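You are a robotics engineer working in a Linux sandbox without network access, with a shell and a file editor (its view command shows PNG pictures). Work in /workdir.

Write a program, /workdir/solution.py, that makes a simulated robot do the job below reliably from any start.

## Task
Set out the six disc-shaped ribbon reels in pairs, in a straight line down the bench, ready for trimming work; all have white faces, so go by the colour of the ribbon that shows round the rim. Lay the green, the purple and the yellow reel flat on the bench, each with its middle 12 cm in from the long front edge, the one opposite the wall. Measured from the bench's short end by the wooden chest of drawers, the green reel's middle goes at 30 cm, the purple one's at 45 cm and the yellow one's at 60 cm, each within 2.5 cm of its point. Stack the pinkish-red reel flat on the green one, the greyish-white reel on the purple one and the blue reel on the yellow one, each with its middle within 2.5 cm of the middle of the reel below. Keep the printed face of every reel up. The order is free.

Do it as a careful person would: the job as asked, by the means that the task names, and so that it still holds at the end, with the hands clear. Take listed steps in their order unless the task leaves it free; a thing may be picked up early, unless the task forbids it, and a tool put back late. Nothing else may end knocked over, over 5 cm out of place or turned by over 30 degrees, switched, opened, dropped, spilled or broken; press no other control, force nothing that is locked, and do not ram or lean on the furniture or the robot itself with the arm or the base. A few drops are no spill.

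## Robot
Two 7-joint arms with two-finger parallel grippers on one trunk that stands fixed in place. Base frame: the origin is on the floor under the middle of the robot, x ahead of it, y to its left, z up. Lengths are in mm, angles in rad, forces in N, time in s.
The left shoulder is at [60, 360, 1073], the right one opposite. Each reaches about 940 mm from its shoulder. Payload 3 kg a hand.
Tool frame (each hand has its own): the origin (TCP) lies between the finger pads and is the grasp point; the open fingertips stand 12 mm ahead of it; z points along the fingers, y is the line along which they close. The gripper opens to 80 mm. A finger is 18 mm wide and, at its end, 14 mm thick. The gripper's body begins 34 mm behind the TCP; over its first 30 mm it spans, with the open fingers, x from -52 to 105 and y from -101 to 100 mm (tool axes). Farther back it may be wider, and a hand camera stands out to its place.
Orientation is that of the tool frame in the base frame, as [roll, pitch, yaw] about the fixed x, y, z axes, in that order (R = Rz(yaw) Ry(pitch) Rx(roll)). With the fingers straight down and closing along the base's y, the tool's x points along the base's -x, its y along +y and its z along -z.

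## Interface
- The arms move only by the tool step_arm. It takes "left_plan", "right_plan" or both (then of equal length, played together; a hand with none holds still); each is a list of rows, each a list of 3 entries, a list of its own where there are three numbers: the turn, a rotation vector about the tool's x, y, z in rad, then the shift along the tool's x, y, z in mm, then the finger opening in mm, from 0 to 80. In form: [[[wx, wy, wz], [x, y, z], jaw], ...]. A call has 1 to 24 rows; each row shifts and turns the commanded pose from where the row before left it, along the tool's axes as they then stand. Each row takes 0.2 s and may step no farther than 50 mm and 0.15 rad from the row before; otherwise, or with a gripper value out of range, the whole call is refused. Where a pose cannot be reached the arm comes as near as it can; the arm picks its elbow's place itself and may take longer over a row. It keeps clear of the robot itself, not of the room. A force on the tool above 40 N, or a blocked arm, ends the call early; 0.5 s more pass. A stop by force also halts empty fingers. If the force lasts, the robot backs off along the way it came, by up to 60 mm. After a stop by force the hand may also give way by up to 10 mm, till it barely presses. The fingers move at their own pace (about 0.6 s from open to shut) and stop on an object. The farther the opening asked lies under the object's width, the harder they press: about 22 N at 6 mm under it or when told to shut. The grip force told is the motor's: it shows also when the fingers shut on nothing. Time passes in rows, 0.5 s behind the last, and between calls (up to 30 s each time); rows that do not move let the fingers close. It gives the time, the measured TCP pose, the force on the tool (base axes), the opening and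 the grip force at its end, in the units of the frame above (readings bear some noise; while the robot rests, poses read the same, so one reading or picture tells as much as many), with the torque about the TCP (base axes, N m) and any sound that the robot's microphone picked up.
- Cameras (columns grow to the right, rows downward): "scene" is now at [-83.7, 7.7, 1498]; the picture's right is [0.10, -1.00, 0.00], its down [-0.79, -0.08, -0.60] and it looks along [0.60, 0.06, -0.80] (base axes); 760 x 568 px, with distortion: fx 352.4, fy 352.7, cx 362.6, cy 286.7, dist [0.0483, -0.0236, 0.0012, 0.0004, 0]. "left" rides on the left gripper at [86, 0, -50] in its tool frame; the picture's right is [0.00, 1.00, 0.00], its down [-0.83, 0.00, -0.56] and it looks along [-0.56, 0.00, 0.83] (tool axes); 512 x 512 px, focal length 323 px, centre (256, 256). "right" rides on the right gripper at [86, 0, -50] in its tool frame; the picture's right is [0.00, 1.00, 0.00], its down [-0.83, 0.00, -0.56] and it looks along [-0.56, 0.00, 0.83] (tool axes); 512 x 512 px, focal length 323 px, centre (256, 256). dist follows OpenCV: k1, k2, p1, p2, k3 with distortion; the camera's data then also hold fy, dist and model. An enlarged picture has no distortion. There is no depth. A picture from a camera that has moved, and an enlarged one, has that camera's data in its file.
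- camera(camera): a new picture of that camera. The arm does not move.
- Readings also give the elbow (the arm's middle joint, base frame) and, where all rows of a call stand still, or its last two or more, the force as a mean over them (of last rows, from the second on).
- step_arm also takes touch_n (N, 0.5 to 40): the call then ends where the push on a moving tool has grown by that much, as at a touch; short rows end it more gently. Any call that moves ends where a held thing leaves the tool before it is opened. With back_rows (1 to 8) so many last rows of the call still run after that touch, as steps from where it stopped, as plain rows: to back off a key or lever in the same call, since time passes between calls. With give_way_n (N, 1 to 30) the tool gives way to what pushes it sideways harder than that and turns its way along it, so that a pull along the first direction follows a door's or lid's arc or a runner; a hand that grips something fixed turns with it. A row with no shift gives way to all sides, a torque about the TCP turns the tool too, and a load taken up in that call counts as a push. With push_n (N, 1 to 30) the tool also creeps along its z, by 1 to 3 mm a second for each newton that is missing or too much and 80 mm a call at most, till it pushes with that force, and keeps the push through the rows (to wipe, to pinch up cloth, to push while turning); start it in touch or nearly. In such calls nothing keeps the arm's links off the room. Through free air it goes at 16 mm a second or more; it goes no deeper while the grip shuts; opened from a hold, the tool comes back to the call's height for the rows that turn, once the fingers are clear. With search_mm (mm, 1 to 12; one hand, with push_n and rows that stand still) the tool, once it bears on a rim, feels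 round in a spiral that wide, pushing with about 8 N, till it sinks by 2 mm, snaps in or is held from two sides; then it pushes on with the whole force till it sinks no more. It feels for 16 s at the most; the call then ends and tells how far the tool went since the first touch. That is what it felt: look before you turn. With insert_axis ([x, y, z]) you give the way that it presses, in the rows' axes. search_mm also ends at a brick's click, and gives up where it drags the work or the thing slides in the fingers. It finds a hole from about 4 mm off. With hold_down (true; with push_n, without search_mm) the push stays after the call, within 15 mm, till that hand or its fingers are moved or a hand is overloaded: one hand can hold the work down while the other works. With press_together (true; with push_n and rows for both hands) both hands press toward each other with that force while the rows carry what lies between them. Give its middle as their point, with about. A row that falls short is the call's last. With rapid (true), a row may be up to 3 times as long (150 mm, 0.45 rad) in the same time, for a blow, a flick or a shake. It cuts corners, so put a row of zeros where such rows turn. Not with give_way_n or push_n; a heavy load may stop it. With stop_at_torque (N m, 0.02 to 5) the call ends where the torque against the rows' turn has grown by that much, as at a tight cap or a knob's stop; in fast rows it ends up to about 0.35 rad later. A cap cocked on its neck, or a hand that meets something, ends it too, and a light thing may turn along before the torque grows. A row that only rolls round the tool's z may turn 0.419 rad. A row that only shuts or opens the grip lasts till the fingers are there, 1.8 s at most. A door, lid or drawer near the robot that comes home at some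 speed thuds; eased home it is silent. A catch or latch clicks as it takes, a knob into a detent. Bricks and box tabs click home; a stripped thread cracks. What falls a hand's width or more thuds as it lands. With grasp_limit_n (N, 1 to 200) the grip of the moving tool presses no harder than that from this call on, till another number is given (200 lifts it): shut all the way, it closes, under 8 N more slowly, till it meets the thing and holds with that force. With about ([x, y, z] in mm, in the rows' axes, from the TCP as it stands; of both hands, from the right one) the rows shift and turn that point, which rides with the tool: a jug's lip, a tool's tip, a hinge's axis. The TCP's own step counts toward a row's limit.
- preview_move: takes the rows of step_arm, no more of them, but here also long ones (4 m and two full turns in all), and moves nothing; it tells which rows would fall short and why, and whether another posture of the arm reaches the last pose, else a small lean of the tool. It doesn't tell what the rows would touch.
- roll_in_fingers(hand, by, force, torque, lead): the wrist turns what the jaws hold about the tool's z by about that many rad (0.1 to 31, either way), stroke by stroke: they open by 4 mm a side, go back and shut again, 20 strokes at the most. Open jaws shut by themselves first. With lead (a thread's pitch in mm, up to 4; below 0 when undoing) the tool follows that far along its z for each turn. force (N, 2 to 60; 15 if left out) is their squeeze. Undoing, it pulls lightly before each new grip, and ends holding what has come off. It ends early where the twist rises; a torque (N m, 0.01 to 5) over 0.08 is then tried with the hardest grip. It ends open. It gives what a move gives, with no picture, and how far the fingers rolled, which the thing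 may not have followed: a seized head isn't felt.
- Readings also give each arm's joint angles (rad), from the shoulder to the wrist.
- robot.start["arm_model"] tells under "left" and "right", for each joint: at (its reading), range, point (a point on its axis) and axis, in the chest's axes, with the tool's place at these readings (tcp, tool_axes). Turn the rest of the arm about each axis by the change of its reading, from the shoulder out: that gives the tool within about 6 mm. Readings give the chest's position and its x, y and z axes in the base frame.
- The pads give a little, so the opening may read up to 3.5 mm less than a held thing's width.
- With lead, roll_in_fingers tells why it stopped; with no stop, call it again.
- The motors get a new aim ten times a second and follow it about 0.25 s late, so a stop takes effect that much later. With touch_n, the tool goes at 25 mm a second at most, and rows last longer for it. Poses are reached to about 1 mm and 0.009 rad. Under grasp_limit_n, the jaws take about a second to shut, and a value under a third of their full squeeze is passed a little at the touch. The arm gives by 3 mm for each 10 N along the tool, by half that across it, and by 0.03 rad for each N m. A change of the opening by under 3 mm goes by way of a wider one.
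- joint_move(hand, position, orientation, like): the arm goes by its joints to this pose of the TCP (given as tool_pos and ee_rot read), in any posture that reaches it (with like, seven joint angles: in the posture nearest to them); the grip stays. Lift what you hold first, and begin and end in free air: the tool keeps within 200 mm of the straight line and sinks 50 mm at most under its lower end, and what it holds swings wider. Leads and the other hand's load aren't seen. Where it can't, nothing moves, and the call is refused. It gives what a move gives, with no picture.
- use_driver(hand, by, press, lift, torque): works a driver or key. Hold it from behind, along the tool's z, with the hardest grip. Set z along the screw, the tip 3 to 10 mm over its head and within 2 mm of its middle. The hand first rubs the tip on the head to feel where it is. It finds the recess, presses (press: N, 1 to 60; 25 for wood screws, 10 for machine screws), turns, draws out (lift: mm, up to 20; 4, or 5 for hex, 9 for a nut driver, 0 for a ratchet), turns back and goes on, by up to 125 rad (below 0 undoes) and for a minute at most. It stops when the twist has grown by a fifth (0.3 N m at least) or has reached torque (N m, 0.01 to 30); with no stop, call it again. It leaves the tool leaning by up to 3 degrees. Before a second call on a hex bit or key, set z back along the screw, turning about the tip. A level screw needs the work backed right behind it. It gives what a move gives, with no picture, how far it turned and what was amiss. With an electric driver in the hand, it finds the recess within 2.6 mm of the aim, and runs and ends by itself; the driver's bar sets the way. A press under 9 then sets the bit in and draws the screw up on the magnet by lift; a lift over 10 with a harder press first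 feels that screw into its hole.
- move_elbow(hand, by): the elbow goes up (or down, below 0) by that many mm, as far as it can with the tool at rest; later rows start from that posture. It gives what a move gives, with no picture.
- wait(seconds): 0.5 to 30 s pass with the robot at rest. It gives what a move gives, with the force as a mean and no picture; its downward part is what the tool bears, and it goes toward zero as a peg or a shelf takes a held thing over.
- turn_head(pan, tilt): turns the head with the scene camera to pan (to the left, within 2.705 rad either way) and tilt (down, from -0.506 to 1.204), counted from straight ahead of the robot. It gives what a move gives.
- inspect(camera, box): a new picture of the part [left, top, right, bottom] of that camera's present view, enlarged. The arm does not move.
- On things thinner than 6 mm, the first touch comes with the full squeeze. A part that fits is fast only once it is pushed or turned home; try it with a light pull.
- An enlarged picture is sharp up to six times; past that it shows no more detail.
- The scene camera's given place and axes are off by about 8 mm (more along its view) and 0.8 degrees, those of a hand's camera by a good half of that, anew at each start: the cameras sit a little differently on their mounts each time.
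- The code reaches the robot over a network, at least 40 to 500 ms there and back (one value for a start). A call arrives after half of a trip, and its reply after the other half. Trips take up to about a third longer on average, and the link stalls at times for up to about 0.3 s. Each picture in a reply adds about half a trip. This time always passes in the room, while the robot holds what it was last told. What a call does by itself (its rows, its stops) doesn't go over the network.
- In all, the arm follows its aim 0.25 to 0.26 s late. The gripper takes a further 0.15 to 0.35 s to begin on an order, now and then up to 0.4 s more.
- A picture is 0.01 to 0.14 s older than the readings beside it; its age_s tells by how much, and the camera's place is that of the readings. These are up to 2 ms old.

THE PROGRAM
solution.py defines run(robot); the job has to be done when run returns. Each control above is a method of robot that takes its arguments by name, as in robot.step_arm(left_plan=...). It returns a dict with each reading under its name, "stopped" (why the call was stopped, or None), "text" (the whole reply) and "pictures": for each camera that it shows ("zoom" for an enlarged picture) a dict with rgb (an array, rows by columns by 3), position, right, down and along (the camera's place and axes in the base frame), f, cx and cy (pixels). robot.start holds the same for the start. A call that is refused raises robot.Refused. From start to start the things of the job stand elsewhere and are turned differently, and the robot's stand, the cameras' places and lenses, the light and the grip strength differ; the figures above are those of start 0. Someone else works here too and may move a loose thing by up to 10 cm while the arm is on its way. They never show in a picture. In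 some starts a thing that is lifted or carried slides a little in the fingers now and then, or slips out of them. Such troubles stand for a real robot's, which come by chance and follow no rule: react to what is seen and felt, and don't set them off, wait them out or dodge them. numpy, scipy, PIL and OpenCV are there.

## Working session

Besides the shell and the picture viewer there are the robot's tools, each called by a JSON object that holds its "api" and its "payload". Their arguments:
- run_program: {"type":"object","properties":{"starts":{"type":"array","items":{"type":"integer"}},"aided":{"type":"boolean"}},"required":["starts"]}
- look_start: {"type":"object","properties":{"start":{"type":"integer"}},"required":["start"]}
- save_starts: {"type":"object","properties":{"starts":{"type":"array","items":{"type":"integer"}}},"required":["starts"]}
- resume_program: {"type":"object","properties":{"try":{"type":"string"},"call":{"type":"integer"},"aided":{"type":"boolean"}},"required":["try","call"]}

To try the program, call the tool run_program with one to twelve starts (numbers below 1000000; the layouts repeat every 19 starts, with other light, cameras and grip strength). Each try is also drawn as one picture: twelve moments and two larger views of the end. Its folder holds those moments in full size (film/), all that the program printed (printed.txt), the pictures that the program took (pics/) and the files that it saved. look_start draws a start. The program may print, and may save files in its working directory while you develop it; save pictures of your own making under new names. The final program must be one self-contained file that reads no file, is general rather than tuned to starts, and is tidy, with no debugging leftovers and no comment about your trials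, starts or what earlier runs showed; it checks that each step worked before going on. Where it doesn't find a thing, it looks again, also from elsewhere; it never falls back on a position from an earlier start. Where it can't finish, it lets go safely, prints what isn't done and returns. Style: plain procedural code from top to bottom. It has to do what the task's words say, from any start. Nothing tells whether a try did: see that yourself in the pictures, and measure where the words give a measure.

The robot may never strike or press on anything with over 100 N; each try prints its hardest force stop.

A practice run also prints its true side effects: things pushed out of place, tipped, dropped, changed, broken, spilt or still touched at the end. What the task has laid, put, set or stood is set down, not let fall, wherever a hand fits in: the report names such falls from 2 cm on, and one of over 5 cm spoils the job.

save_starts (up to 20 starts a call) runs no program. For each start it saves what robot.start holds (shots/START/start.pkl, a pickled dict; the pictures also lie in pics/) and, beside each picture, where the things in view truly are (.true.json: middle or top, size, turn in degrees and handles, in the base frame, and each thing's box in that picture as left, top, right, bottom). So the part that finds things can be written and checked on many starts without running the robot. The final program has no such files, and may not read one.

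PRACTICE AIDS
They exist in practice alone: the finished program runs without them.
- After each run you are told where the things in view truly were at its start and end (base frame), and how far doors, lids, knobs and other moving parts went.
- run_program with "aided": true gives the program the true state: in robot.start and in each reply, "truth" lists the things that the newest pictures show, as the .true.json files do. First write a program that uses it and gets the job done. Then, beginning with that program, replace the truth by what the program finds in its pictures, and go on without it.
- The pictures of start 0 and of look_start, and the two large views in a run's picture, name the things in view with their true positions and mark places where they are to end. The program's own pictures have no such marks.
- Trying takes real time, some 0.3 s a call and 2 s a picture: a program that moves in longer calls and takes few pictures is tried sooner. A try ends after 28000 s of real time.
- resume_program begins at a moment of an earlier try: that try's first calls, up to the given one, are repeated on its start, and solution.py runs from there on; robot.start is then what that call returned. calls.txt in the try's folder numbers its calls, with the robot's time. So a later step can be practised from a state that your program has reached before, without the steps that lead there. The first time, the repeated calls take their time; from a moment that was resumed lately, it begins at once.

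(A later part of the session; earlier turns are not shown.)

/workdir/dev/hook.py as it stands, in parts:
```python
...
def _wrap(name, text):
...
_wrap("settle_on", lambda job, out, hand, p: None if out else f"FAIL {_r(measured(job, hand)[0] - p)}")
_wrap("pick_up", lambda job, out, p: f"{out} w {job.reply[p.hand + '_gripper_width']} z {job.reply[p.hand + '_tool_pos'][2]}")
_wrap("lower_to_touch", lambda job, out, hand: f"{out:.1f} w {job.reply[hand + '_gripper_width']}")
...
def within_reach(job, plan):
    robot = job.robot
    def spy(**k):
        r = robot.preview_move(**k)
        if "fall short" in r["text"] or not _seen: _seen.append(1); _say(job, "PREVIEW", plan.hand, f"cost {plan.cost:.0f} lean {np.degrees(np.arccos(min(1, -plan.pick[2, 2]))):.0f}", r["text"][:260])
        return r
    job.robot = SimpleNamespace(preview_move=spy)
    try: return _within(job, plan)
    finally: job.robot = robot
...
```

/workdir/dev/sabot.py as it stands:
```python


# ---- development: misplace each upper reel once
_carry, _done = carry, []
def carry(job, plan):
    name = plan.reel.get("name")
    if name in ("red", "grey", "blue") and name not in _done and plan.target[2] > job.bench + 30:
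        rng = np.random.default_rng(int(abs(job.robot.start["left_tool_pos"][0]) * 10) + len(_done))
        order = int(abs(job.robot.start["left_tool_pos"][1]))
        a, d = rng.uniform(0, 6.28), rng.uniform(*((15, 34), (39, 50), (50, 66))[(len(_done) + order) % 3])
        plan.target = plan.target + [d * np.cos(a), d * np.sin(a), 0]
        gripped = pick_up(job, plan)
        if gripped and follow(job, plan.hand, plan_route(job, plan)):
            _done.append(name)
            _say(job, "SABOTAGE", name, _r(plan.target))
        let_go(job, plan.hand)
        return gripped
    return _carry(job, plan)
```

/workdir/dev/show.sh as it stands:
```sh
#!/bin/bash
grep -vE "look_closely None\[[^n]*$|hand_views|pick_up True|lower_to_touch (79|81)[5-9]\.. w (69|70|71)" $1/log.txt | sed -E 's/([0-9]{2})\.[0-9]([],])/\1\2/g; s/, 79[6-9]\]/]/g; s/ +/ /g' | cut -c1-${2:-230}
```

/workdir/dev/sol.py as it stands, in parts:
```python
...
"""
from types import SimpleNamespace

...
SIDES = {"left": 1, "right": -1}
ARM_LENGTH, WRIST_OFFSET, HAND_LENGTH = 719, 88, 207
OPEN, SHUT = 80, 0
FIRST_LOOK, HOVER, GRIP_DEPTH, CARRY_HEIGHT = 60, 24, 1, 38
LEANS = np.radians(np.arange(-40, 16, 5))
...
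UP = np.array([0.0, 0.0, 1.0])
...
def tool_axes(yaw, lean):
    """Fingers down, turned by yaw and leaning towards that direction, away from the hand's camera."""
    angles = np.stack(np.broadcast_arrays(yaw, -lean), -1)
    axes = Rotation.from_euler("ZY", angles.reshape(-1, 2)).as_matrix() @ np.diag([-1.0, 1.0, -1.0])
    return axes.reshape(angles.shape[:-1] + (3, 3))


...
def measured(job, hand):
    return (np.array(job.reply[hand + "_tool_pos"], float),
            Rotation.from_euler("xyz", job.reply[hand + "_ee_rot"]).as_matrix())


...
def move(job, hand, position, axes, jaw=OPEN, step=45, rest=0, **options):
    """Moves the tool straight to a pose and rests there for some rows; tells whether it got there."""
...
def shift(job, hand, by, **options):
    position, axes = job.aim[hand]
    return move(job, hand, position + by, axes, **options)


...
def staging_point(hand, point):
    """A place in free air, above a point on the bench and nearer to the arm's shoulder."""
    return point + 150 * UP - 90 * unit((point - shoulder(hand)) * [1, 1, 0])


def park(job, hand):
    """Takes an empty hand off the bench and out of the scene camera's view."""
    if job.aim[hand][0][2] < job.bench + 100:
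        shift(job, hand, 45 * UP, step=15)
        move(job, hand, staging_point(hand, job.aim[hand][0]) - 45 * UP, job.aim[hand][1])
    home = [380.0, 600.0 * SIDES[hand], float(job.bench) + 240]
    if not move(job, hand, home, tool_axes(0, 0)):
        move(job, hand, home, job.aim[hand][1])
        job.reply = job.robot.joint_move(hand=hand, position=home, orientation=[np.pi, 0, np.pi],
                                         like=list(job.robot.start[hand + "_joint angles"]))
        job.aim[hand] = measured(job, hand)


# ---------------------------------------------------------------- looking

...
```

{"api": "resume_program", "payload": {"try": "015_start7", "call": 216}}

```text
start 7: the program ran to its end; ended at 579 s after 19 calls; force stops 0; side effects: none; picture: runs/016_start7/film.png
truly, at the start (base frame, mm): ribbon reel middle [729.0, -173.0, 789.0], turned 116.0 degrees; bench front strip top [770.0, 350.0, 780.0], turned -90.0 degrees; ribbon reel middle [720.0, 180.0, 789.0], turned -90.0 degrees; ribbon reel middle [870.0, 140.0, 789.0], turned 11.0 degrees; ribbon reel middle [860.0, -30.0, 789.0], turned -90.0 degrees; ribbon reel middle [737.0, 286.0, 789.0], turned -45.0 degrees; ribbon reel middle [882.0, 268.0, 789.0], turned 67.0 degrees; front machine stitch dial middle [1046.0, 192.0, 1010.0], turned to 0.0 degrees (shut 0.0, open 180.0); iron heat dial middle [955.0, -350.0, 865.0], turned to 0.0 degrees (shut 0.0, open 270.0); front machine stitch length dial middle [1046.0, 192.0, 944.0], turned to 40.0 degrees (shut 0.0, open 120.0); front machine reverse lever middle [1045.0, 192.0, 890.0], slid to -0.0 (shut 0.0, open 13.0); iron middle [955.0, -335.0, 862.0], turned -90.0 degrees; sewing pedal middle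 [971.0, -30.0, 810.0], turned to -0.0 degrees (shut 0.0, open 10.0); silicone iron rest middle [955.0, -326.0, 783.0], turned -90.0 degrees; foot control middle [980.0, -30.0, 791.0], turned -90.0 degrees
truly, at the end (base frame, mm): ribbon reel middle [759.0, -247.0, 789.0], turned 110.0 degrees; bench front strip top [770.0, 350.0, 780.0], turned -90.0 degrees; ribbon reel middle [756.0, -92.0, 789.0], turned -155.0 degrees; ribbon reel middle [870.0, 140.0, 789.0], turned 11.0 degrees; ribbon reel middle [759.0, -243.0, 808.0], turned -100.0 degrees; ribbon reel middle [798.0, -14.0, 789.0], turned -41.0 degrees; ribbon reel middle [882.0, 268.0, 789.0], turned 67.0 degrees
truly, parts that move: front machine stitch dial turns from 0 (shut) to 180 (open) degrees: 0 at the start, 0 to 0 on the way, 0 at the end; iron heat dial turns from 0 (shut) to 270 (open) degrees: 0 at the start, 0 to 0 on the way, 0 at the end; front machine stitch length dial turns from 0 (shut) to 120 (open) degrees: 40 at the start, 40 to 40 on the way, 40 at the end; front machine reverse lever slides from 0 (shut) to 13 (open) mm: -0 at the start, -0 to -0 on the way, -0 at the end; sewing pedal turns from 0 (shut) to 10 (open) degrees: -0 at the start, -0 to -0 on the way, -0 at the end; tweezers leg turns from 0 (shut) to 3 (open) degrees: -0 at the start, -0 to -0 on the way, -0 at the end; front machine handwheel turns from 0 (shut) to 360 (open) degrees: -0 at the start, -0 to -0 on the way, -0 at the end; front machine bobbin cover slides from 0 (shut) to 32 (open) mm: 0 at the start, 0 to 0 on the way, 0 at the end
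now 530.1 [380.2, 602.3, 1019.1] [-3.138, -0.005, 3.141] [-0.894, -0.386, 0.243, 2.606, 0.113, 0.92, -0.737] [46.1, 314.9, 1393.9] None
reset 531.7 [380.2, 600.1, 1020.1] [-3.138, -0.003, 3.141] [-0.616, -0.382, -0.026, 2.611, -0.012, 0.918, -0.634] [22.8, 337.8, 1400.0] None
again 532.6 [380.2, 600.1, 1020.2] [-3.138, -0.003, 3.141] [-0.618, -0.382, -0.026, 2.611, -0.012, 0.918, -0.635] [22.8, 337.8, 1400.0] None
now 532.6 [383.2, -602.0, 1018.8] [3.138, 0.002, -3.137] [0.812, -1.347, -1.185, 2.492, -1.127, 1.614, 0.213] [-91.5, -630.0, 1171.4] None
reset 535.8 [379.7, -599.9, 1020.2] [-3.14, 0.001, -3.138] [0.112, -0.518, -0.74, 2.601, -0.414, 0.979, -0.321] [-35.1, -426.8, 1377.1] None
again 536.7 [379.7, -599.9, 1020.1] [-3.14, 0.001, -3.138] [0.112, -0.518, -0.74, 2.601, -0.414, 0.979, -0.321] [-35.1, -426.8, 1377.1] None
staging 540.9 [717.3, -51.8, 950.9] [-3.14, 0.17, -2.707] [0.649, 0.595, -0.251, 1.597, 0.19, 0.803, -0.105] [267.8, -226.9, 1289.2] None
look 542.6 [798.7, -14.5, 860.8] [3.138, 0.175, -2.709] [0.55, 1.065, -0.197, 1.005, 0.215, 0.915, -0.082] [339.9, -207.8, 1156.7] None
park 550.4 [379.5, -599.8, 1019.1] [3.138, 0.003, 3.142] [0.124, -0.52, -0.754, 2.601, -0.417, 0.979, -0.319] [-36.8, -428.8, 1376.1] None
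staging 554.6 [716.0, -51.0, 949.8] [3.14, 0.171, -2.712] [0.672, 0.597, -0.276, 1.602, 0.211, 0.798, -0.11] [264.5, -223.6, 1290.9] None
look 556.4 [797.3, -13.4, 861.1] [3.138, 0.171, -2.712] [0.564, 1.063, -0.218, 1.009, 0.236, 0.92, -0.084] [335.6, -205.4, 1156.6] None
park 565.1 [380.5, -600.7, 1019.6] [3.136, -0.002, 3.138] [0.141, -0.52, -0.77, 2.592, -0.424, 0.988, -0.309] [-36.9, -431.1, 1378.8] None
staging 569.2 [716.4, -49.5, 950.6] [3.14, 0.171, -2.712] [0.696, 0.602, -0.305, 1.597, 0.234, 0.805, -0.122] [265.4, -222.7, 1287.7] None
look 570.9 [798.2, -12.8, 861.1] [3.138, 0.175, -2.712] [0.578, 1.07, -0.243, 1.0, 0.26, 0.922, -0.093] [337.1, -204.5, 1156.1] None
park 578.8 [381.0, -600.6, 1019.9] [3.135, -0.002, 3.135] [0.169, -0.531, -0.794, 2.587, -0.44, 0.997, -0.293] [-37.1, -436.5, 1374.6] None
```

```bash
cd /workdir/dev && python - <<'EOF'
s=open('sol.py').read()
def rep(old,new):
    global s
    assert s.count(old)==1,(s.count(old),old)
    s=s.replace(old,new)
def between(a,b,new):
    rep(s[s.index(a):s.index(b,s.index(a))],new)
between("def park(","# ---------------------------------------------------------------- looking",'''def park(job, hand):
    """Takes an empty hand off the bench and out of the scene camera's view, and brings the elbow back up."""
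    if job.aim[hand][0][2] < job.bench + 100:
        shift(job, hand, 45 * UP, step=15)
        move(job, hand, staging_point(hand, job.aim[hand][0]) - 45 * UP, job.aim[hand][1])
    home = [380.0, 600.0 * SIDES[hand], float(job.bench) + 240]
    if not move(job, hand, home, tool_axes(0, 0)):
        move(job, hand, home, job.aim[hand][1])
    with suppress(job.robot.Refused):
        job.reply = job.robot.joint_move(hand=hand, position=home, orientation=[np.pi, 0, np.pi], like=PARKED_JOINTS)
        job.aim[hand] = measured(job, hand)


''')
rep("from types import SimpleNamespace","from contextlib import suppress\nfrom types import SimpleNamespace")
rep("OPEN, SHUT = 80, 0\n","PARKED_JOINTS = [-0.6, -0.4, 0.0, 2.6, 0.0, 0.9, -0.6]\nOPEN, SHUT = 80, 0\n")
open('sol.py','w').write(s)
h=open('hook.py').read()
h=h.replace("job.robot = SimpleNamespace(preview_move=spy)","job.robot = SimpleNamespace(preview_move=spy)")
h=h.replace('''w {job.reply[p.hand + '_gripper_width']} z {job.reply[p.hand + '_tool_pos'][2]}")''','''w {job.reply[p.hand + '_gripper_width']} z {job.reply[p.hand + '_tool_pos'][2]} q {job.reply[p.hand + '_joint angles']}")''')
h+='''_wrap("park", lambda job, out, hand: None if np.abs(np.array(job.reply[hand + "_joint angles"]) - PARKED_JOINTS).max() < 0.15 else f"POSTURE {hand} {job.reply[hand + '_joint angles']}")\n'''
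open('hook.py','w').write(h)
EOF
cat sol.py hook.py sabot.py > ../solution.py; cd .. && python -c "import solution" ; rm -f log.txt
```

```text
(no output)
```

{"api": "run_program", "payload": {"starts": [7,1,31], "aided": true}}

```text
start 7: the program ran to its end; ended at 830 s after 378 calls; force stops 0; side effects: none; picture: runs/017_start7/film.png
truly, at the start (base frame, mm): ribbon reel middle [729.0, -173.0, 789.0], turned 116.0 degrees; bench front strip top [770.0, 350.0, 780.0], turned -90.0 degrees; ribbon reel middle [720.0, 180.0, 789.0], turned -90.0 degrees; ribbon reel middle [870.0, 140.0, 789.0], turned 11.0 degrees; ribbon reel middle [860.0, -30.0, 789.0], turned -90.0 degrees; ribbon reel middle [737.0, 286.0, 789.0], turned -45.0 degrees; ribbon reel middle [882.0, 268.0, 789.0], turned 67.0 degrees; front machine stitch dial middle [1046.0, 192.0, 1010.0], turned to 0.0 degrees (shut 0.0, open 180.0); iron heat dial middle [955.0, -350.0, 865.0], turned to 0.0 degrees (shut 0.0, open 270.0); front machine stitch length dial middle [1046.0, 192.0, 944.0], turned to 40.0 degrees (shut 0.0, open 120.0); front machine reverse lever middle [1045.0, 192.0, 890.0], slid to -0.0 (shut 0.0, open 13.0); iron middle [955.0, -335.0, 862.0], turned -90.0 degrees; sewing pedal middle [971.0, -30.0, 810.0], turned to -0.0 degrees (shut 0.0, open 10.0); silicone iron rest middle [955.0, -326.0, 783.0], turned -90.0 degrees; foot control middle [980.0, -30.0, 791.0], turned -90.0 degrees
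truly, at the end (base frame, mm): ribbon reel middle [758.0, -246.0, 789.0], turned 110.0 degrees; bench front strip top [770.0, 350.0, 780.0], turned -90.0 degrees; ribbon reel middle [760.0, -97.0, 789.0], turned -157.0 degrees; ribbon reel middle [759.0, 54.0, 789.0], turned 7.0 degrees; ribbon reel middle [759.0, -244.0, 808.0], turned -69.0 degrees; ribbon reel middle [760.0, -95.0, 808.0], turned -99.0 degrees; ribbon reel middle [760.0, 55.0, 808.0], turned 2.0 degrees
truly, parts that move: front machine stitch dial turns from 0 (shut) to 180 (open) degrees: 0 at the start, 0 to 0 on the way, 0 at the end; iron heat dial turns from 0 (shut) to 270 (open) degrees: 0 at the start, 0 to 0 on the way, 0 at the end; front machine stitch length dial turns from 0 (shut) to 120 (open) degrees: 40 at the start, 40 to 40 on the way, 40 at the end; front machine reverse lever slides from 0 (shut) to 13 (open) mm: -0 at the start, -0 to -0 on the way, -0 at the end; sewing pedal turns from 0 (shut) to 10 (open) degrees: -0 at the start, -0 to -0 on the way, -0 at the end; front machine tension dial turns from 0 (shut) to 200 (open) degrees: 80 at the start, 80 to 80 on the way, 80 at the end; front machine power switch turns from 0 (shut) to 24 (open) degrees: -0 at the start, -0 to -0 on the way, -0 at the end; tweezers leg turns from 0 (shut) to 3 (open) degrees: -0 at the start, -0 to -0 on the way, -0 at the end
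Done: all three pairs are in place.

start 1: the program ran to its end; ended at 1021 s after 425 calls; force stops 0; side effects: none; picture: runs/017_start1/film.png
truly, at the start (base frame, mm): ribbon reel middle [707.0, -269.0, 789.0], turned -150.0 degrees; bench front strip top [770.0, 400.0, 780.0], turned -90.0 degrees; ribbon reel middle [720.0, 230.0, 789.0], turned -90.0 degrees; ribbon reel middle [860.0, 200.0, 789.0], turned -90.0 degrees; ribbon reel middle [860.0, 20.0, 789.0], turned -90.0 degrees; ribbon reel middle [745.0, 354.0, 789.0], turned -81.0 degrees; ribbon reel middle [882.0, 314.0, 789.0], turned -94.0 degrees; iron heat dial middle [955.0, -300.0, 865.0], turned to 0.0 degrees (shut 0.0, open 270.0); iron middle [955.0, -285.0, 862.0], turned -90.0 degrees; silicone iron rest middle [955.0, -276.0, 783.0], turned -90.0 degrees
truly, at the end (base frame, mm): ribbon reel middle [760.0, -199.0, 789.0], turned -145.0 degrees; bench front strip top [770.0, 400.0, 780.0], turned -90.0 degrees; ribbon reel middle [760.0, -48.0, 789.0], turned -110.0 degrees; ribbon reel middle [758.0, 102.0, 789.0], turned -99.0 degrees; ribbon reel middle [760.0, -198.0, 808.0], turned -101.0 degrees; ribbon reel middle [757.0, -48.0, 808.0], turned -80.0 degrees; ribbon reel middle [758.0, 103.0, 808.0], turned -111.0 degrees
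truly, parts that move: iron heat dial turns from 0 (shut) to 270 (open) degrees: 0 at the start, 0 to 0 on the way, 0 at the end; front machine stitch dial turns from 0 (shut) to 180 (open) degrees: 0 at the start, 0 to 0 on the way, 0 at the end; front machine stitch length dial turns from 0 (shut) to 120 (open) degrees: 40 at the start, 40 to 40 on the way, 40 at the end; front machine reverse lever slides from 0 (shut) to 13 (open) mm: -0 at the start, -0 to -0 on the way, -0 at the end; sewing pedal turns from 0 (shut) to 10 (open) degrees: -0 at the start, -0 to -0 on the way, -0 at the end; front machine power switch turns from 0 (shut) to 24 (open) degrees: -0 at the start, -0 to -0 on the way, -0 at the end; front machine handwheel turns from 0 (shut) to 360 (open) degrees: -0 at the start, -0 to -0 on the way, -0 at the end; tweezers leg turns from 0 (shut) to 3 (open) degrees: -0 at the start, -0 to -0 on the way, -0 at the end
Done: all three pairs are in place.

start 31: the program ran to its end; ended at 711 s after 343 calls; force stops 0; side effects: none; picture: runs/017_start31/film.png
truly, at the start (base frame, mm): ribbon reel middle [632.0, -279.0, 789.0], turned -142.0 degrees; bench front strip top [670.0, 350.0, 780.0], turned -90.0 degrees; ribbon reel middle [620.0, 180.0, 789.0], turned -90.0 degrees; ribbon reel middle [741.0, 161.0, 789.0], turned -87.0 degrees; ribbon reel middle [743.0, -109.0, 789.0], turned 90.0 degrees; ribbon reel middle [655.0, 295.0, 789.0], turned -53.0 degrees; ribbon reel middle [774.0, 269.0, 789.0], turned 81.0 degrees; iron heat dial middle [855.0, -350.0, 865.0], turned to 0.0 degrees (shut 0.0, open 270.0); iron middle [855.0, -335.0, 862.0], turned -90.0 degrees; front machine stitch dial middle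 [946.0, 192.0, 1010.0], turned to 0.0 degrees (shut 0.0, open 180.0); silicone iron rest middle [855.0, -326.0, 783.0], turned -90.0 degrees; front machine stitch length dial middle [946.0, 192.0, 944.0], turned to 40.0 degrees (shut 0.0, open 120.0); front machine reverse lever middle [945.0, 192.0, 890.0], slid to -0.0 (shut 0.0, open 13.0); sewing pedal middle [871.0, -30.0, 810.0], turned to -0.0 degrees (shut 0.0, open 10.0); front machine bobbin winder middle [1006.0, 222.0, 1076.0], slid to 0.0 (shut 0.0, open 10.0); foot control middle [880.0, -30.0, 791.0], turned -90.0 degrees
truly, at the end (base frame, mm): ribbon reel middle [661.0, -252.0, 789.0], turned -139.0 degrees; bench front strip top [670.0, 350.0, 780.0], turned -90.0 degrees; ribbon reel middle [661.0, -100.0, 789.0], turned -110.0 degrees; ribbon reel middle [660.0, 50.0, 789.0], turned -98.0 degrees; ribbon reel middle [659.0, -252.0, 808.0], turned 125.0 degrees; ribbon reel middle [661.0, -100.0, 808.0], turned -86.0 degrees; ribbon reel middle [659.0, 51.0, 808.0], turned 72.0 degrees
truly, parts that move: iron heat dial turns from 0 (shut) to 270 (open) degrees: 0 at the start, 0 to 0 on the way, 0 at the end; front machine stitch dial turns from 0 (shut) to 180 (open) degrees: 0 at the start, 0 to 0 on the way, 0 at the end; front machine stitch length dial turns from 0 (shut) to 120 (open) degrees: 40 at the start, 40 to 40 on the way, 40 at the end; front machine reverse lever slides from 0 (shut) to 13 (open) mm: -0 at the start, -0 to -0 on the way, -0 at the end; sewing pedal turns from 0 (shut) to 10 (open) degrees: -0 at the start, -0 to -0 on the way, -0 at the end; front machine bobbin winder slides from 0 (shut) to 10 (open) mm: 0 at the start, 0 to 0 on the way, 0 at the end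; front machine power switch turns from 0 (shut) to 24 (open) degrees: -0 at the start, -0 to -0 on the way, -0 at the end; front machine handwheel turns from 0 (shut) to 360 (open) degrees: -0 at the start, -0 to -0 on the way, -0 at the end
Done: all three pairs are in place.
```

```bash
cd /workdir; for s in 7 1 31; do dev/show.sh runs/017_start$s 220 | grep -E "calibrate_hand|PREVIEW|STOP|FAIL|NONE|False|SABO|POSTURE|next_plan|None\[.*None" | grep -v look_closely.None; echo; done; grep -h "pick_up True" runs/017_start*/log.txt | awk '{print $9,$10,$11,$12,$13,$14,$15}' | sort -k3 -n | sed -n '1,3p;$p'
```

```text
 47 calibrate_hand left [[736, 286], [719, 180], [881, 268], [869, 140]] [8s]
 85 calibrate_hand right [[728, -171], [860, -28]] [6s]
 85 PREVIEW right cost 0 lean 0 every row is in reach
 85 next_plan right green[729, -171] -> [758, -246] cost 0 lean 0 yaw 16 9 
 138 next_plan right red[859, -28] -> [757, -244, 817] cost 95 lean 40 yaw 193 139 
 173 SABOTAGE red [769, -284, 817]
 212 next_plan right red[771, -297, 811] n[0.05, -0.36] -> [708, -396] cost 5 lean 0 yaw -65 -3 
 277 next_plan right red[710, -394] -> [757, -244, 817] cost 26 lean 0 yaw -3 9 
 304 move STOP stopped in row 4 (right hand): the held thing left the tool; the commanded pose is now the measured one 
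 313 next_plan right red[710, -392] -> [757, -244, 817] cost 26 lean 0 yaw -3 9 
 358 next_plan left purple[719, 180] -> [758, -96] cost 43 lean 20 yaw -145 -213 
 407 next_plan left grey[736, 286] -> [759, -95, 817] cost 70 lean 15 yaw -6 -33 
 441 SABOTAGE grey [729, -41, 817]
 478 next_plan right grey[726, -35, 808] n[-0.17, 0.24] -> [828, -6.0] cost 78 lean 25 yaw 156 185 
 552 next_plan right grey[829, -4.0] -> [759, -95, 817] cost 93 lean 35 yaw 215 151 
 602 next_plan left yellow[869, 141] -> [758, 54] cost 49 lean 25 yaw -175 -184 
 636 move STOP stopped in row 7 (left hand): the held thing left the tool; the commanded pose is now the measured one 
 649 next_plan left yellow[812, 97] -> [758, 54] cost 10 lean 10 yaw -19 -24 
 695 next_plan left blue[881, 269] -> [758, 54, 817] cost 58 lean 15 yaw -6 -24 
 727 SABOTAGE blue [742, 32, 817]
 737 next_plan left blue[742, 33, 817] -> [828, 144] cost 40 lean 10 yaw 24 -16 
 783 next_plan left blue[827, 145] -> [758, 54, 817] cost 40 lean 10 yaw -16 -24 

 50 calibrate_hand left [[720, 231], [745, 355], [860, 201], [882, 315], [859, 22]] [8s]
 90 calibrate_hand right [[707, -268]] [5s]
 90 PREVIEW right cost 0 lean 0 every row is in reach
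 90 next_plan right green[707, -268] -> [758, -198] cost 0 lean 0 yaw 8 13 
 148 next_plan right red[860, 21] -> [759, -197, 817] cost 133 lean 40 yaw 195 143 
 184 SABOTAGE red [748, -169, 817]
 196 next_plan right red[749, -169, 817] -> [768, -318] cost 26 lean 0 yaw -65 3 
 227 move STOP stopped in row 5 (right hand): the held thing left the tool; the commanded pose is now the measured one 
 267 next_plan right None[710, -158, 809] n[-0.23, 0.22] -> [708, -318] cost 2 lean 0 yaw -13 4 
 338 next_plan right red[709, -316] -> [759, -197, 817] cost 26 lean 0 yaw 4 13 
 385 next_plan left purple[720, 231] -> [758, -48] cost 15 lean 10 yaw -11 -30 
 434 next_plan left grey[745, 355] -> [760, -46, 817] cost 43 lean 10 yaw -0 -30 
 468 SABOTAGE grey [734, -13, 817]
 508 next_plan left grey[728, -5.4, 811] n[-0.25, 0.33] -> [828, 42] cost 68 lean 15 yaw -219 -192 
 586 next_plan left grey[830, 44] -> [760, -46, 817] cost 70 lean 15 yaw -22 -30 
 621 move STOP stopped in row 6 (left hand): the held thing left the tool; the commanded pose is now the measured one 
 662 next_plan left grey[803, 10, 807] n[0.14, 0.23] -> [708, 72] cost 45 lean 25 yaw -165 -154 
 736 next_plan right grey[709, 73] -> [760, -46, 817] cost 34 lean 5 yaw 34 24 
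 783 next_plan left yellow[860, 201] -> [758, 102] cost 16 lean 15 yaw -11 -20 
 830 next_plan left blue[881, 315] -> [758, 103, 817] cost 51 lean 15 yaw -3 -20 
 867 SABOTAGE blue [702, 116, 817]
 907 next_plan left None[695, 121, 809] n[-0.28, 0.1] -> [738, 222] cost 0 lean 0 yaw -21 -12 
 964 move STOP stopped in row 5 (left hand): the held thing left the tool; the commanded pose is now the measured one 
 975 next_plan left blue[736, 215] -> [758, 103, 817] cost 26 lean 0 yaw -12 -20 

 45 calibrate_hand left [[620, 179], [655, 294], [741, 160], [774, 268]] [7s]
 83 calibrate_hand right [[631, -279], [743, -109]] [7s]
 83 PREVIEW right cost 0 lean 0 every row is in reach
 83 next_plan right green[631, -280] -> [660, -250] cost 0 lean 0 yaw 8 10 
 134 next_plan right red[743, -109] -> [660, -252, 816] cost 35 lean 0 yaw -10 10 
 165 SABOTAGE red [715, -275, 816]
 202 survey purple[620, 179] grey[655, 294] yellow[741, 160] blue[774, 269] red[723, -277, 807] n[0.26, -0.08] green[660, -252] None[996, 30, 809] n[0.16, -0.27] s0.76 None[972, 71] s0.76 [76s]
 202 next_plan right red[723, -277, 807] n[0.26, -0.08] -> [670, -370] cost 11 lean 10 yaw -3 -1 
 270 next_plan right red[669, -370] -> [660, -252, 816] cost 26 lean 0 yaw -1 10 
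 310 next_plan left purple[620, 179] -> [660, -100] cost 0 lean 0 yaw -18 -37 
 357 next_plan left grey[655, 294] -> [661, -100, 816] cost 26 lean 0 yaw -6 -37 
 388 SABOTAGE grey [669, -82, 816]
 398 next_plan left grey[670, -81, 816] -> [640, 20] cost 26 lean 0 yaw -36 -30 
 442 next_plan left grey[639, 20] -> [661, -100, 816] cost 26 lean 0 yaw -30 -37 
 485 next_plan left yellow[741, 160] -> [660, 50] cost 0 lean 0 yaw -16 -27 
 529 next_plan left blue[774, 268] -> [659, 49, 816] cost 26 lean 0 yaw -7 -27 
 564 SABOTAGE blue [621, 36, 816]
 601 next_plan right None[611, 30, 812] n[-0.38, -0.19] s0.89 -> [610, 170] cost 1 lean 0 yaw 25 44 
 670 next_plan left blue[610, 170] -> [659, 49, 816] cost 26 lean 0 yaw -19 -27 

[-0.03, 1.155, 0.141, 1.026, -0.18, 0.71, 0.082]
[0.014, 1.187, 0.169, 0.974, -0.209, 0.738, 0.087]
[-0.168, 0.747, 0.176, 1.784, -0.264, 0.452, 0.168]
[0.047, 1.278, 0.552, 1.112, -0.822, 0.312, -2.95]
```

```bash
cd /workdir && wc -l dev/sol.py && sed -n 1,330p dev/sol.py
```

```text
935 dev/sol.py
"""Sets out six ribbon reels in three stacked pairs along the front of the bench.

Lengths are in mm, angles in rad, places in the base frame. A reel is described by its upper
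face: a dict with the face's centre and normal and the view in which it was found.
"""
from contextlib import suppress
from types import SimpleNamespace

import cv2
import numpy as np
from scipy.ndimage import distance_transform_edt, map_coordinates, median_filter
from scipy.optimize import least_squares, linear_sum_assignment
from scipy.spatial.transform import Rotation
from scipy.stats import siegelslopes

# The job: lower reel, upper reel and distance from the bench's short end.
PAIRS = (("green", "red", 300), ("purple", "grey", 450), ("yellow", "blue", 600))
FROM_FRONT = 120
TOLERANCE = 10
MOST_MOVES = 30

# The reels. A ribbon's colour is its log redness, blueness and brightness against the white face.
RADIUS, RIBBON_RADIUS, THICK, FLANGE = 36.0, 31.0, 18.4, 0.8
RIBBONS = {"green": (-0.4, -0.17, -1.4), "red": (0.88, -0.25, -1.05), "purple": (0.24, 0.26, -1.45),
           "grey": (0.03, -0.1, -0.65), "yellow": (0.21, -1.0, -1.1), "blue": (-0.29, 0.43, -1.2)}
COLOUR_AXES = np.array([[1, -1, 0], [-0.5, -0.5, 1], [1 / 3, 1 / 3, 1 / 3]])
EDGE_TONES = np.array([[0.33, 0.33, 0.33], [-0.6, -0.6, 1.2], [0.5, -0.5, 0.0]], np.float32)
RIM_POINTS, WELL_SEEN = 72, 0.72

# The space in front of the robot that is searched: its middle and its half sizes.
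AREA_MIDDLE, AREA_HALF, AREA_DEPTH = np.array([740.0, 0.0, 800.0]), (290, 680), 60
MAP_CELL = 2

# The robot.
SIDES = {"left": 1, "right": -1}
ARM_LENGTH, WRIST_OFFSET, HAND_LENGTH = 719, 88, 207
PARKED_JOINTS = [-0.6, -0.4, 0.0, 2.6, 0.0, 0.9, -0.6]
OPEN, SHUT = 80, 0
FIRST_LOOK, HOVER, GRIP_DEPTH, CARRY_HEIGHT = 60, 24, 1, 38
LEANS = np.radians(np.arange(-40, 16, 5))
TURNS = np.radians(np.arange(-200, 111, 10))
HAND_OUTLINE = np.array(
    [(x, side * y, z) for side in (1, -1) for x in (-9, 0, 9)
     for y, z in ((40, 12), (54, 12), (60, -10), (75, -22))]
    + [(x, y, -34) for x in (-52, 105) for y in np.linspace(-100, 100, 13)]
    + [(x, y, -34) for x in np.linspace(-52, 105, 10) for y in (-100, 100)])
# Views of a reel for calibrating a hand camera: turn, lean and the reel's place in the tool frame.
CALIBRATION_VIEWS = ((0, 0, (-90, 0, 220)), (0, 0, (-30, 80, 130)), (0.9, 0, (0, 0, 120)),
                     (0.9, 0.45, (20, 0, 100)), (0, 0.45, (20, 0, 100)), (-0.9, 0.45, (20, 0, 100)),
                     (-0.9, 0, (0, 0, 120)), (0, 0, (-30, -80, 130)))
UP = np.array([0.0, 0.0, 1.0])


# ---------------------------------------------------------------- geometry and pictures

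def unit(vectors):
    return vectors / np.linalg.norm(vectors, axis=-1, keepdims=True)


def apart(first, second):
    """Distance on the level."""
    return np.linalg.norm((first - second)[..., :2], axis=-1)


def plane_axes(normal):
    first = unit(np.cross([0.0, 1.0, 0.0], normal))
    return np.array([first, np.cross(normal, first)])


def spokes(normal, count=RIM_POINTS):
    angles = np.arange(count) * 2 * np.pi / count
    return np.c_[np.cos(angles), np.sin(angles)] @ plane_axes(normal)


def plane_grid(middle, normal, half, cell):
    steps = np.mgrid[-half[0]:half[0]:cell, -half[1]:half[1]:cell]
    return middle + np.stack(steps, -1) @ plane_axes(normal)


def make_view(picture, fix):
    """A smoothed picture together with its camera, corrected for the mounting error."""
    axes = np.array([picture["right"], picture["down"], picture["along"]], float)
    rgb = cv2.GaussianBlur(np.asarray(picture["rgb"], np.float32), (0, 0), 0.8)
    return corrected({"given": (np.array(picture["position"], float), axes), "f": picture["f"],
                      "middle": np.array([picture["cx"], picture["cy"]]) - 0.5,
                      "rgb": rgb, "bright": np.percentile(rgb, 90, axis=(0, 1))}, fix)


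def corrected(view, fix):
    """fix: the camera's shift and turn in its own axes, and how far bright things bloom (px)."""
    position, axes = view["given"]
    return dict(view, position=position + fix[:3] @ axes, bloom=fix[6],
                axes=Rotation.from_rotvec(fix[3:6]).as_matrix().T @ axes)


def project(view, points):
    local = (points - view["position"]) @ view["axes"].T
    return view["middle"] + view["f"] * local[..., :2] / np.maximum(local[..., 2:], 1.0)


def on_plane(view, pixels, point, normal=UP):
    rays = (pixels - view["middle"]) / view["f"] @ view["axes"][:2] + view["axes"][2]
    return view["position"] + rays * ((point - view["position"]) @ normal / (rays @ normal))[..., None]


def along_sight(view, points, point, normal=UP):
    """Where the camera's lines of sight through the points meet a plane."""
    return on_plane(view, project(view, points), point, normal)


def in_picture(view, pixels):
    return np.all((pixels >= 3) & (pixels <= np.array(view["rgb"].shape[1::-1]) - 4), axis=-1)


def sample(view, pixels):
    rows = np.clip(pixels, -9, 9999).astype(np.float32).reshape(-1, pixels.shape[-2], 2)
    rgb = cv2.remap(view["rgb"], rows, None, cv2.INTER_LINEAR, borderMode=cv2.BORDER_REPLICATE)
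    return rgb.reshape(pixels.shape[:-1] + (3,))


def colour_against(rgb, white):
    return np.log((rgb + 10) / (white + 10)) @ COLOUR_AXES.T


# ---------------------------------------------------------------- finding faces

def ring_peaks(view, middle, normal, half, depth):
    """Places within half of middle, and within depth of its plane, where edges form a reel-sized ring."""
    grid = plane_grid(middle, normal, half, 1)
    pixels = project(view, grid)
    inside = in_picture(view, pixels)
    if inside.sum() < RADIUS ** 2:
        return []
    shown = np.ix_(inside.any(1), inside.any(0))
    grid, pixels, inside = grid[shown], pixels[shown], inside[shown]
    tone = cv2.GaussianBlur(np.log(sample(view, pixels) + 10) @ EDGE_TONES.T, (0, 0), 0.7)
    down, across = np.gradient(tone, axis=(0, 1))
    slope = down + 1j * across
    field = inside * (slope ** 2).sum(-1) / ((np.abs(slope) ** 2).sum(-1) + 0.015 ** 2)
    size = [cv2.getOptimalDFTSize(n + 50) for n in field.shape]
    spectrum = np.fft.fft2(field, size)
    offset = np.add.outer(np.fft.fftfreq(size[0], 1 / size[0]), 1j * np.fft.fftfreq(size[1], 1 / size[1]))
    distance, turn = np.abs(offset), np.exp(-2j * np.angle(offset))
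    spread = min(RADIUS * depth / abs((view["position"] - middle) @ normal), 9.0)
    radii = np.linspace(RADIUS - spread, RADIUS + spread, int(2 * spread / 1.2) + 2)
    scores = []
    for radius in radii:
        ring = np.exp(-np.minimum((distance - radius) ** 2 / 1.5, 50))
        scores.append(np.fft.ifft2(spectrum * np.fft.fft2(turn * ring / ring.sum())).real)
    scores = np.array(scores)[:, :field.shape[0], :field.shape[1]]
    best = scores.max(0)
    peaks = np.argwhere((best > 0.25) & (best >= cv2.dilate(best, np.ones((7, 7)))))
    return [view["position"] + (grid[i, j] - view["position"]) * RADIUS / radii[scores[:, i, j].argmax()]
            for i, j in sorted(peaks, key=lambda peak: -best[tuple(peak)])[:40]]


def outline(view, centre, normal, outward):
    """A face's outline in the picture; on the near side the flange's edge belongs to it."""
    near = outward @ (view["position"] - centre) > RADIUS
    return project(view, centre + RADIUS * outward - FLANGE * near[:, None] * normal)


def rim_pixels(view, centre, normal, reach):
    """Edge points within reach (px) of the expected outline, with their outward directions."""
    rim = outline(view, centre, normal, spokes(normal))
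    ring = project(view, centre + RADIUS * spokes(normal))
    along = unit(np.roll(ring, -1, 0) - np.roll(ring, 1, 0))
    across = along[:, ::-1] * [-1, 1]
    steps = np.arange(-reach - 1, reach + 1.01, 0.25)
    lines = rim[:, None] + steps[:, None] * across[:, None]
    rgb = np.mean([sample(view, lines + k * along[:, None]) for k in (-1, 0, 1)], axis=0)
    tone = rgb / (rgb.mean(1, keepdims=True) + 10) @ EDGE_TONES.T
    slope = np.linalg.norm(tone[:, 4:] - tone[:, :-4], axis=2)
    before, here, after, steps = slope[:, :-2], slope[:, 1:-1], slope[:, 2:], steps[3:-3]
    peak = (here >= before) & (here > after) & (here > 0.012)
    rank = peak * np.minimum(here, 0.06) * np.exp(-(steps / reach) ** 2)
    between = 0.125 * (before - after) / np.minimum(before - 2 * here + after, -1e-6)
    offset = (steps + between)[np.arange(len(rim)), rank.argmax(1)]
    good = (rank.max(1) > 0) & in_picture(view, rim)
    return (rim + offset[:, None] * across)[good], across[good]


def rim_errors(view, rim, centre, normal):
    pixels, across = rim
    outward = unit(on_plane(view, pixels, centre, normal) - centre)
    return ((pixels - outline(view, centre, normal, outward)) * across).sum(1) - view["bloom"]


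def is_white(view, centre, normal, radii, darkest):
    """Whether circles of these radii on a face are white, but for some print."""
    pixels = project(view, centre + np.multiply.outer(radii, spokes(normal)))
    colour = colour_against(sample(view, pixels), view["bright"])
    stained = (np.linalg.norm(colour[..., :2], axis=-1) > 0.3) | (colour[..., 2] < darkest)
    return stained.mean(1).max() < 0.19


def fit_face(view, centre, normal):
    """Fits a face to the edges, with its tilt unless the normal is upright; None if there is no face.

    Its support is the share of the outline that the edges bear out; glare may hide the rest.
    """
    def unpack(pose):
        return pose[:3], unit(np.r_[pose[3:], 1.0]) if tilted else UP

    if not is_white(view, centre, normal, (14, 22, 28), -1.3):
        return None
    tilted = normal[2] < 1
    pose = np.r_[centre, normal[:2] / normal[2]] if tilted else centre
    grain = max(0.7, 0.4 * view["f"] / np.linalg.norm(centre - view["position"]))
    for reach in (5, 3.5, 2.5, 2.5) if tilted else (5, 3.5, 2.5):
        rim = rim_pixels(view, *unpack(pose), reach * grain)
        if len(rim[0]) < RIM_POINTS / 3:
            return None
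        pose = least_squares(lambda pose: rim_errors(view, rim, *unpack(pose)), pose, loss="cauchy",
                             f_scale=0.25 * reach * grain, x_scale="jac", max_nfev=8).x
        if np.linalg.norm(pose[:3] - centre) > 60 or unpack(pose)[1][2] < 0.85:
            return None
    centre, normal = unpack(pose)
    close = np.abs(rim_errors(view, rim, centre, normal)) < grain
    around = project(view, centre + (RADIUS + 2) * spokes(normal))
    glare = np.mean((sample(view, around).min(1) > 245) & in_picture(view, around))
    support = close.sum() / RIM_POINTS
    if support < max(WELL_SEEN * (1 - glare), 0.3):
        return None
    if not is_white(view, centre, normal, (20, 25, 29, 33), -0.15 if support < WELL_SEEN else -1.3):
        return None
    return {"centre": centre, "normal": normal, "view": view, "support": support,
            "rim": (rim[0][close], rim[1][close])}


def distinct(faces):
    """Of faces that cover each other in their pictures, keeps the best: well supported, flat, seen from near."""
    def merit(face):
        distance = np.linalg.norm(face["centre"] - face["view"]["position"])
        return face["support"] + 0.05 * (face["normal"][2] == 1) - distance / 20000

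    kept = []
    for face in sorted(faces, key=merit, reverse=True):
        if all(apart(along_sight(face["view"], face["centre"], other["centre"]), other["centre"]) > 50
               for other in kept):
            kept.append(face)
    return kept


def faces_in(view, middle, half, depth, normal=UP):
    faces = [fit_face(view, centre, normal) for centre in ring_peaks(view, middle, normal, half, depth)]
    return distinct([face for face in faces if face and abs(face["centre"][2] - middle[2]) < depth + 15])


def flat_faces(job, view, middle, half):
    """The faces of reels that lie flat on the bench or on each other, set to their exact level."""
    faces = []
    for level in job.bench + THICK * np.arange(1, 4):
        leeway = 3.5 + 0.006 * (view["position"][2] - level)
        for face in faces_in(view, np.r_[middle[:2], level], half, 4):
            if abs(face["centre"][2] - level) < (leeway if face["support"] > WELL_SEEN else THICK / 2):
                faces.append(dict(face, centre=along_sight(view, face["centre"], level * UP)))
    return distinct(faces)


def leaning_faces(job, view, near):
    """The faces of reels near a place that lean on another reel, none lower than the bench allows."""
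    middle = along_sight(view, near, (job.bench + 30) * UP)
    faces = []
    for downhill in spokes(UP, 10):
        for face in faces_in(view, middle, (80, 80), 20, unit(UP + 0.34 * downhill)):
            lowest = job.bench + THICK * face["normal"][2] + RADIUS * np.linalg.norm(face["normal"][:2])
            if face["support"] > WELL_SEEN and face["normal"][2] < 0.995 and -16 < face["centre"][2] - lowest < 25:
                faces.append(dict(face, centre=along_sight(view, face["centre"], max(face["centre"][2], lowest) * UP)))
    return distinct(faces)


# ---------------------------------------------------------------- telling the reels apart

def hidden(view, points, reel):
    """Which of the points a reel hides from the camera; its lower flange is clear."""
    covered = np.zeros(len(points), bool)
    for depth, radius in ((0, RADIUS), (THICK / 2, RIBBON_RADIUS), (THICK - 2, RIBBON_RADIUS)):
        centre = reel["centre"] - depth * reel["normal"]
        crossing = along_sight(view, points, centre, reel["normal"])
        covered |= (np.linalg.norm(crossing - centre, axis=1) < radius + 2) & ((points - centre) @ reel["normal"] < 0)
    return covered


def ribbon_colours(view, reel, reels):
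    """The ribbon's colour in each half of the side that faces the camera, where enough of it shows."""
    centre, normal = reel["centre"], reel["normal"]
    sideways = unit(np.cross(view["position"] - centre, normal))
    face = project(view, centre + 20 * spokes(normal))
    colours = []
    for side in (1, -1):
        angles = side * np.linspace(0.1, 0.95, 10)
        outward = np.c_[np.cos(angles), np.sin(angles)] @ [np.cross(normal, sideways), sideways]
        points = np.concatenate([centre + RIBBON_RADIUS * outward - depth * normal for depth in (9, 11, 13)])
        pixels = project(view, points)
        seen = in_picture(view, pixels) & in_picture(view, face).all()
        seen &= np.linalg.norm(on_plane(view, pixels, centre, normal) - centre, axis=1) > RADIUS + 2.5
        for other in reels:
            if other is not reel:
                seen &= ~hidden(view, points, other)
        if seen.sum() >= 8:
            white = np.percentile(sample(view, face), 70, axis=0)
            colours.append(colour_against(np.median(sample(view, pixels[seen]), axis=0), white))
    return colours


def name_by_colour(views, group, reels, leeway):
    """Shares out the unused names among the group, each reel by the view that shows its ribbon most plainly."""
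    names = [name for name in RIBBONS if all(reel["name"] != name for reel in reels)]
    mismatch = np.full((len(group), len(names)), np.inf)
    for row, reel in enumerate(group):
        readings = [ribbon_colours(view, reel, reels) for view in views]
        halves = max(map(len, readings))
        for colours in readings:
            if colours and len(colours) == halves:
                errors = [np.linalg.norm((np.array(colours) - RIBBONS[name]) * [1, 1, 0.3], axis=1).max() for name in names]
                if min(errors, default=np.inf) < mismatch[row].min(initial=np.inf):
                    mismatch[row] = errors
    for row, column in zip(*linear_sum_assignment(np.minimum(mismatch, 0.7))):
        if mismatch[row, column] < leeway:
            group[row]["name"] = names[column]


def is_raised(job, reel):
    return reel["centre"][2] > job.bench + THICK + 4 or reel["normal"][2] < 1


def covers(upper, lower):
    span = 2 * RADIUS + (8 if upper["normal"][2] < 1 else -TOLERANCE)
    return apart(upper["centre"], lower["centre"]) < span and upper["centre"][2] > lower["centre"][2] + 4
```

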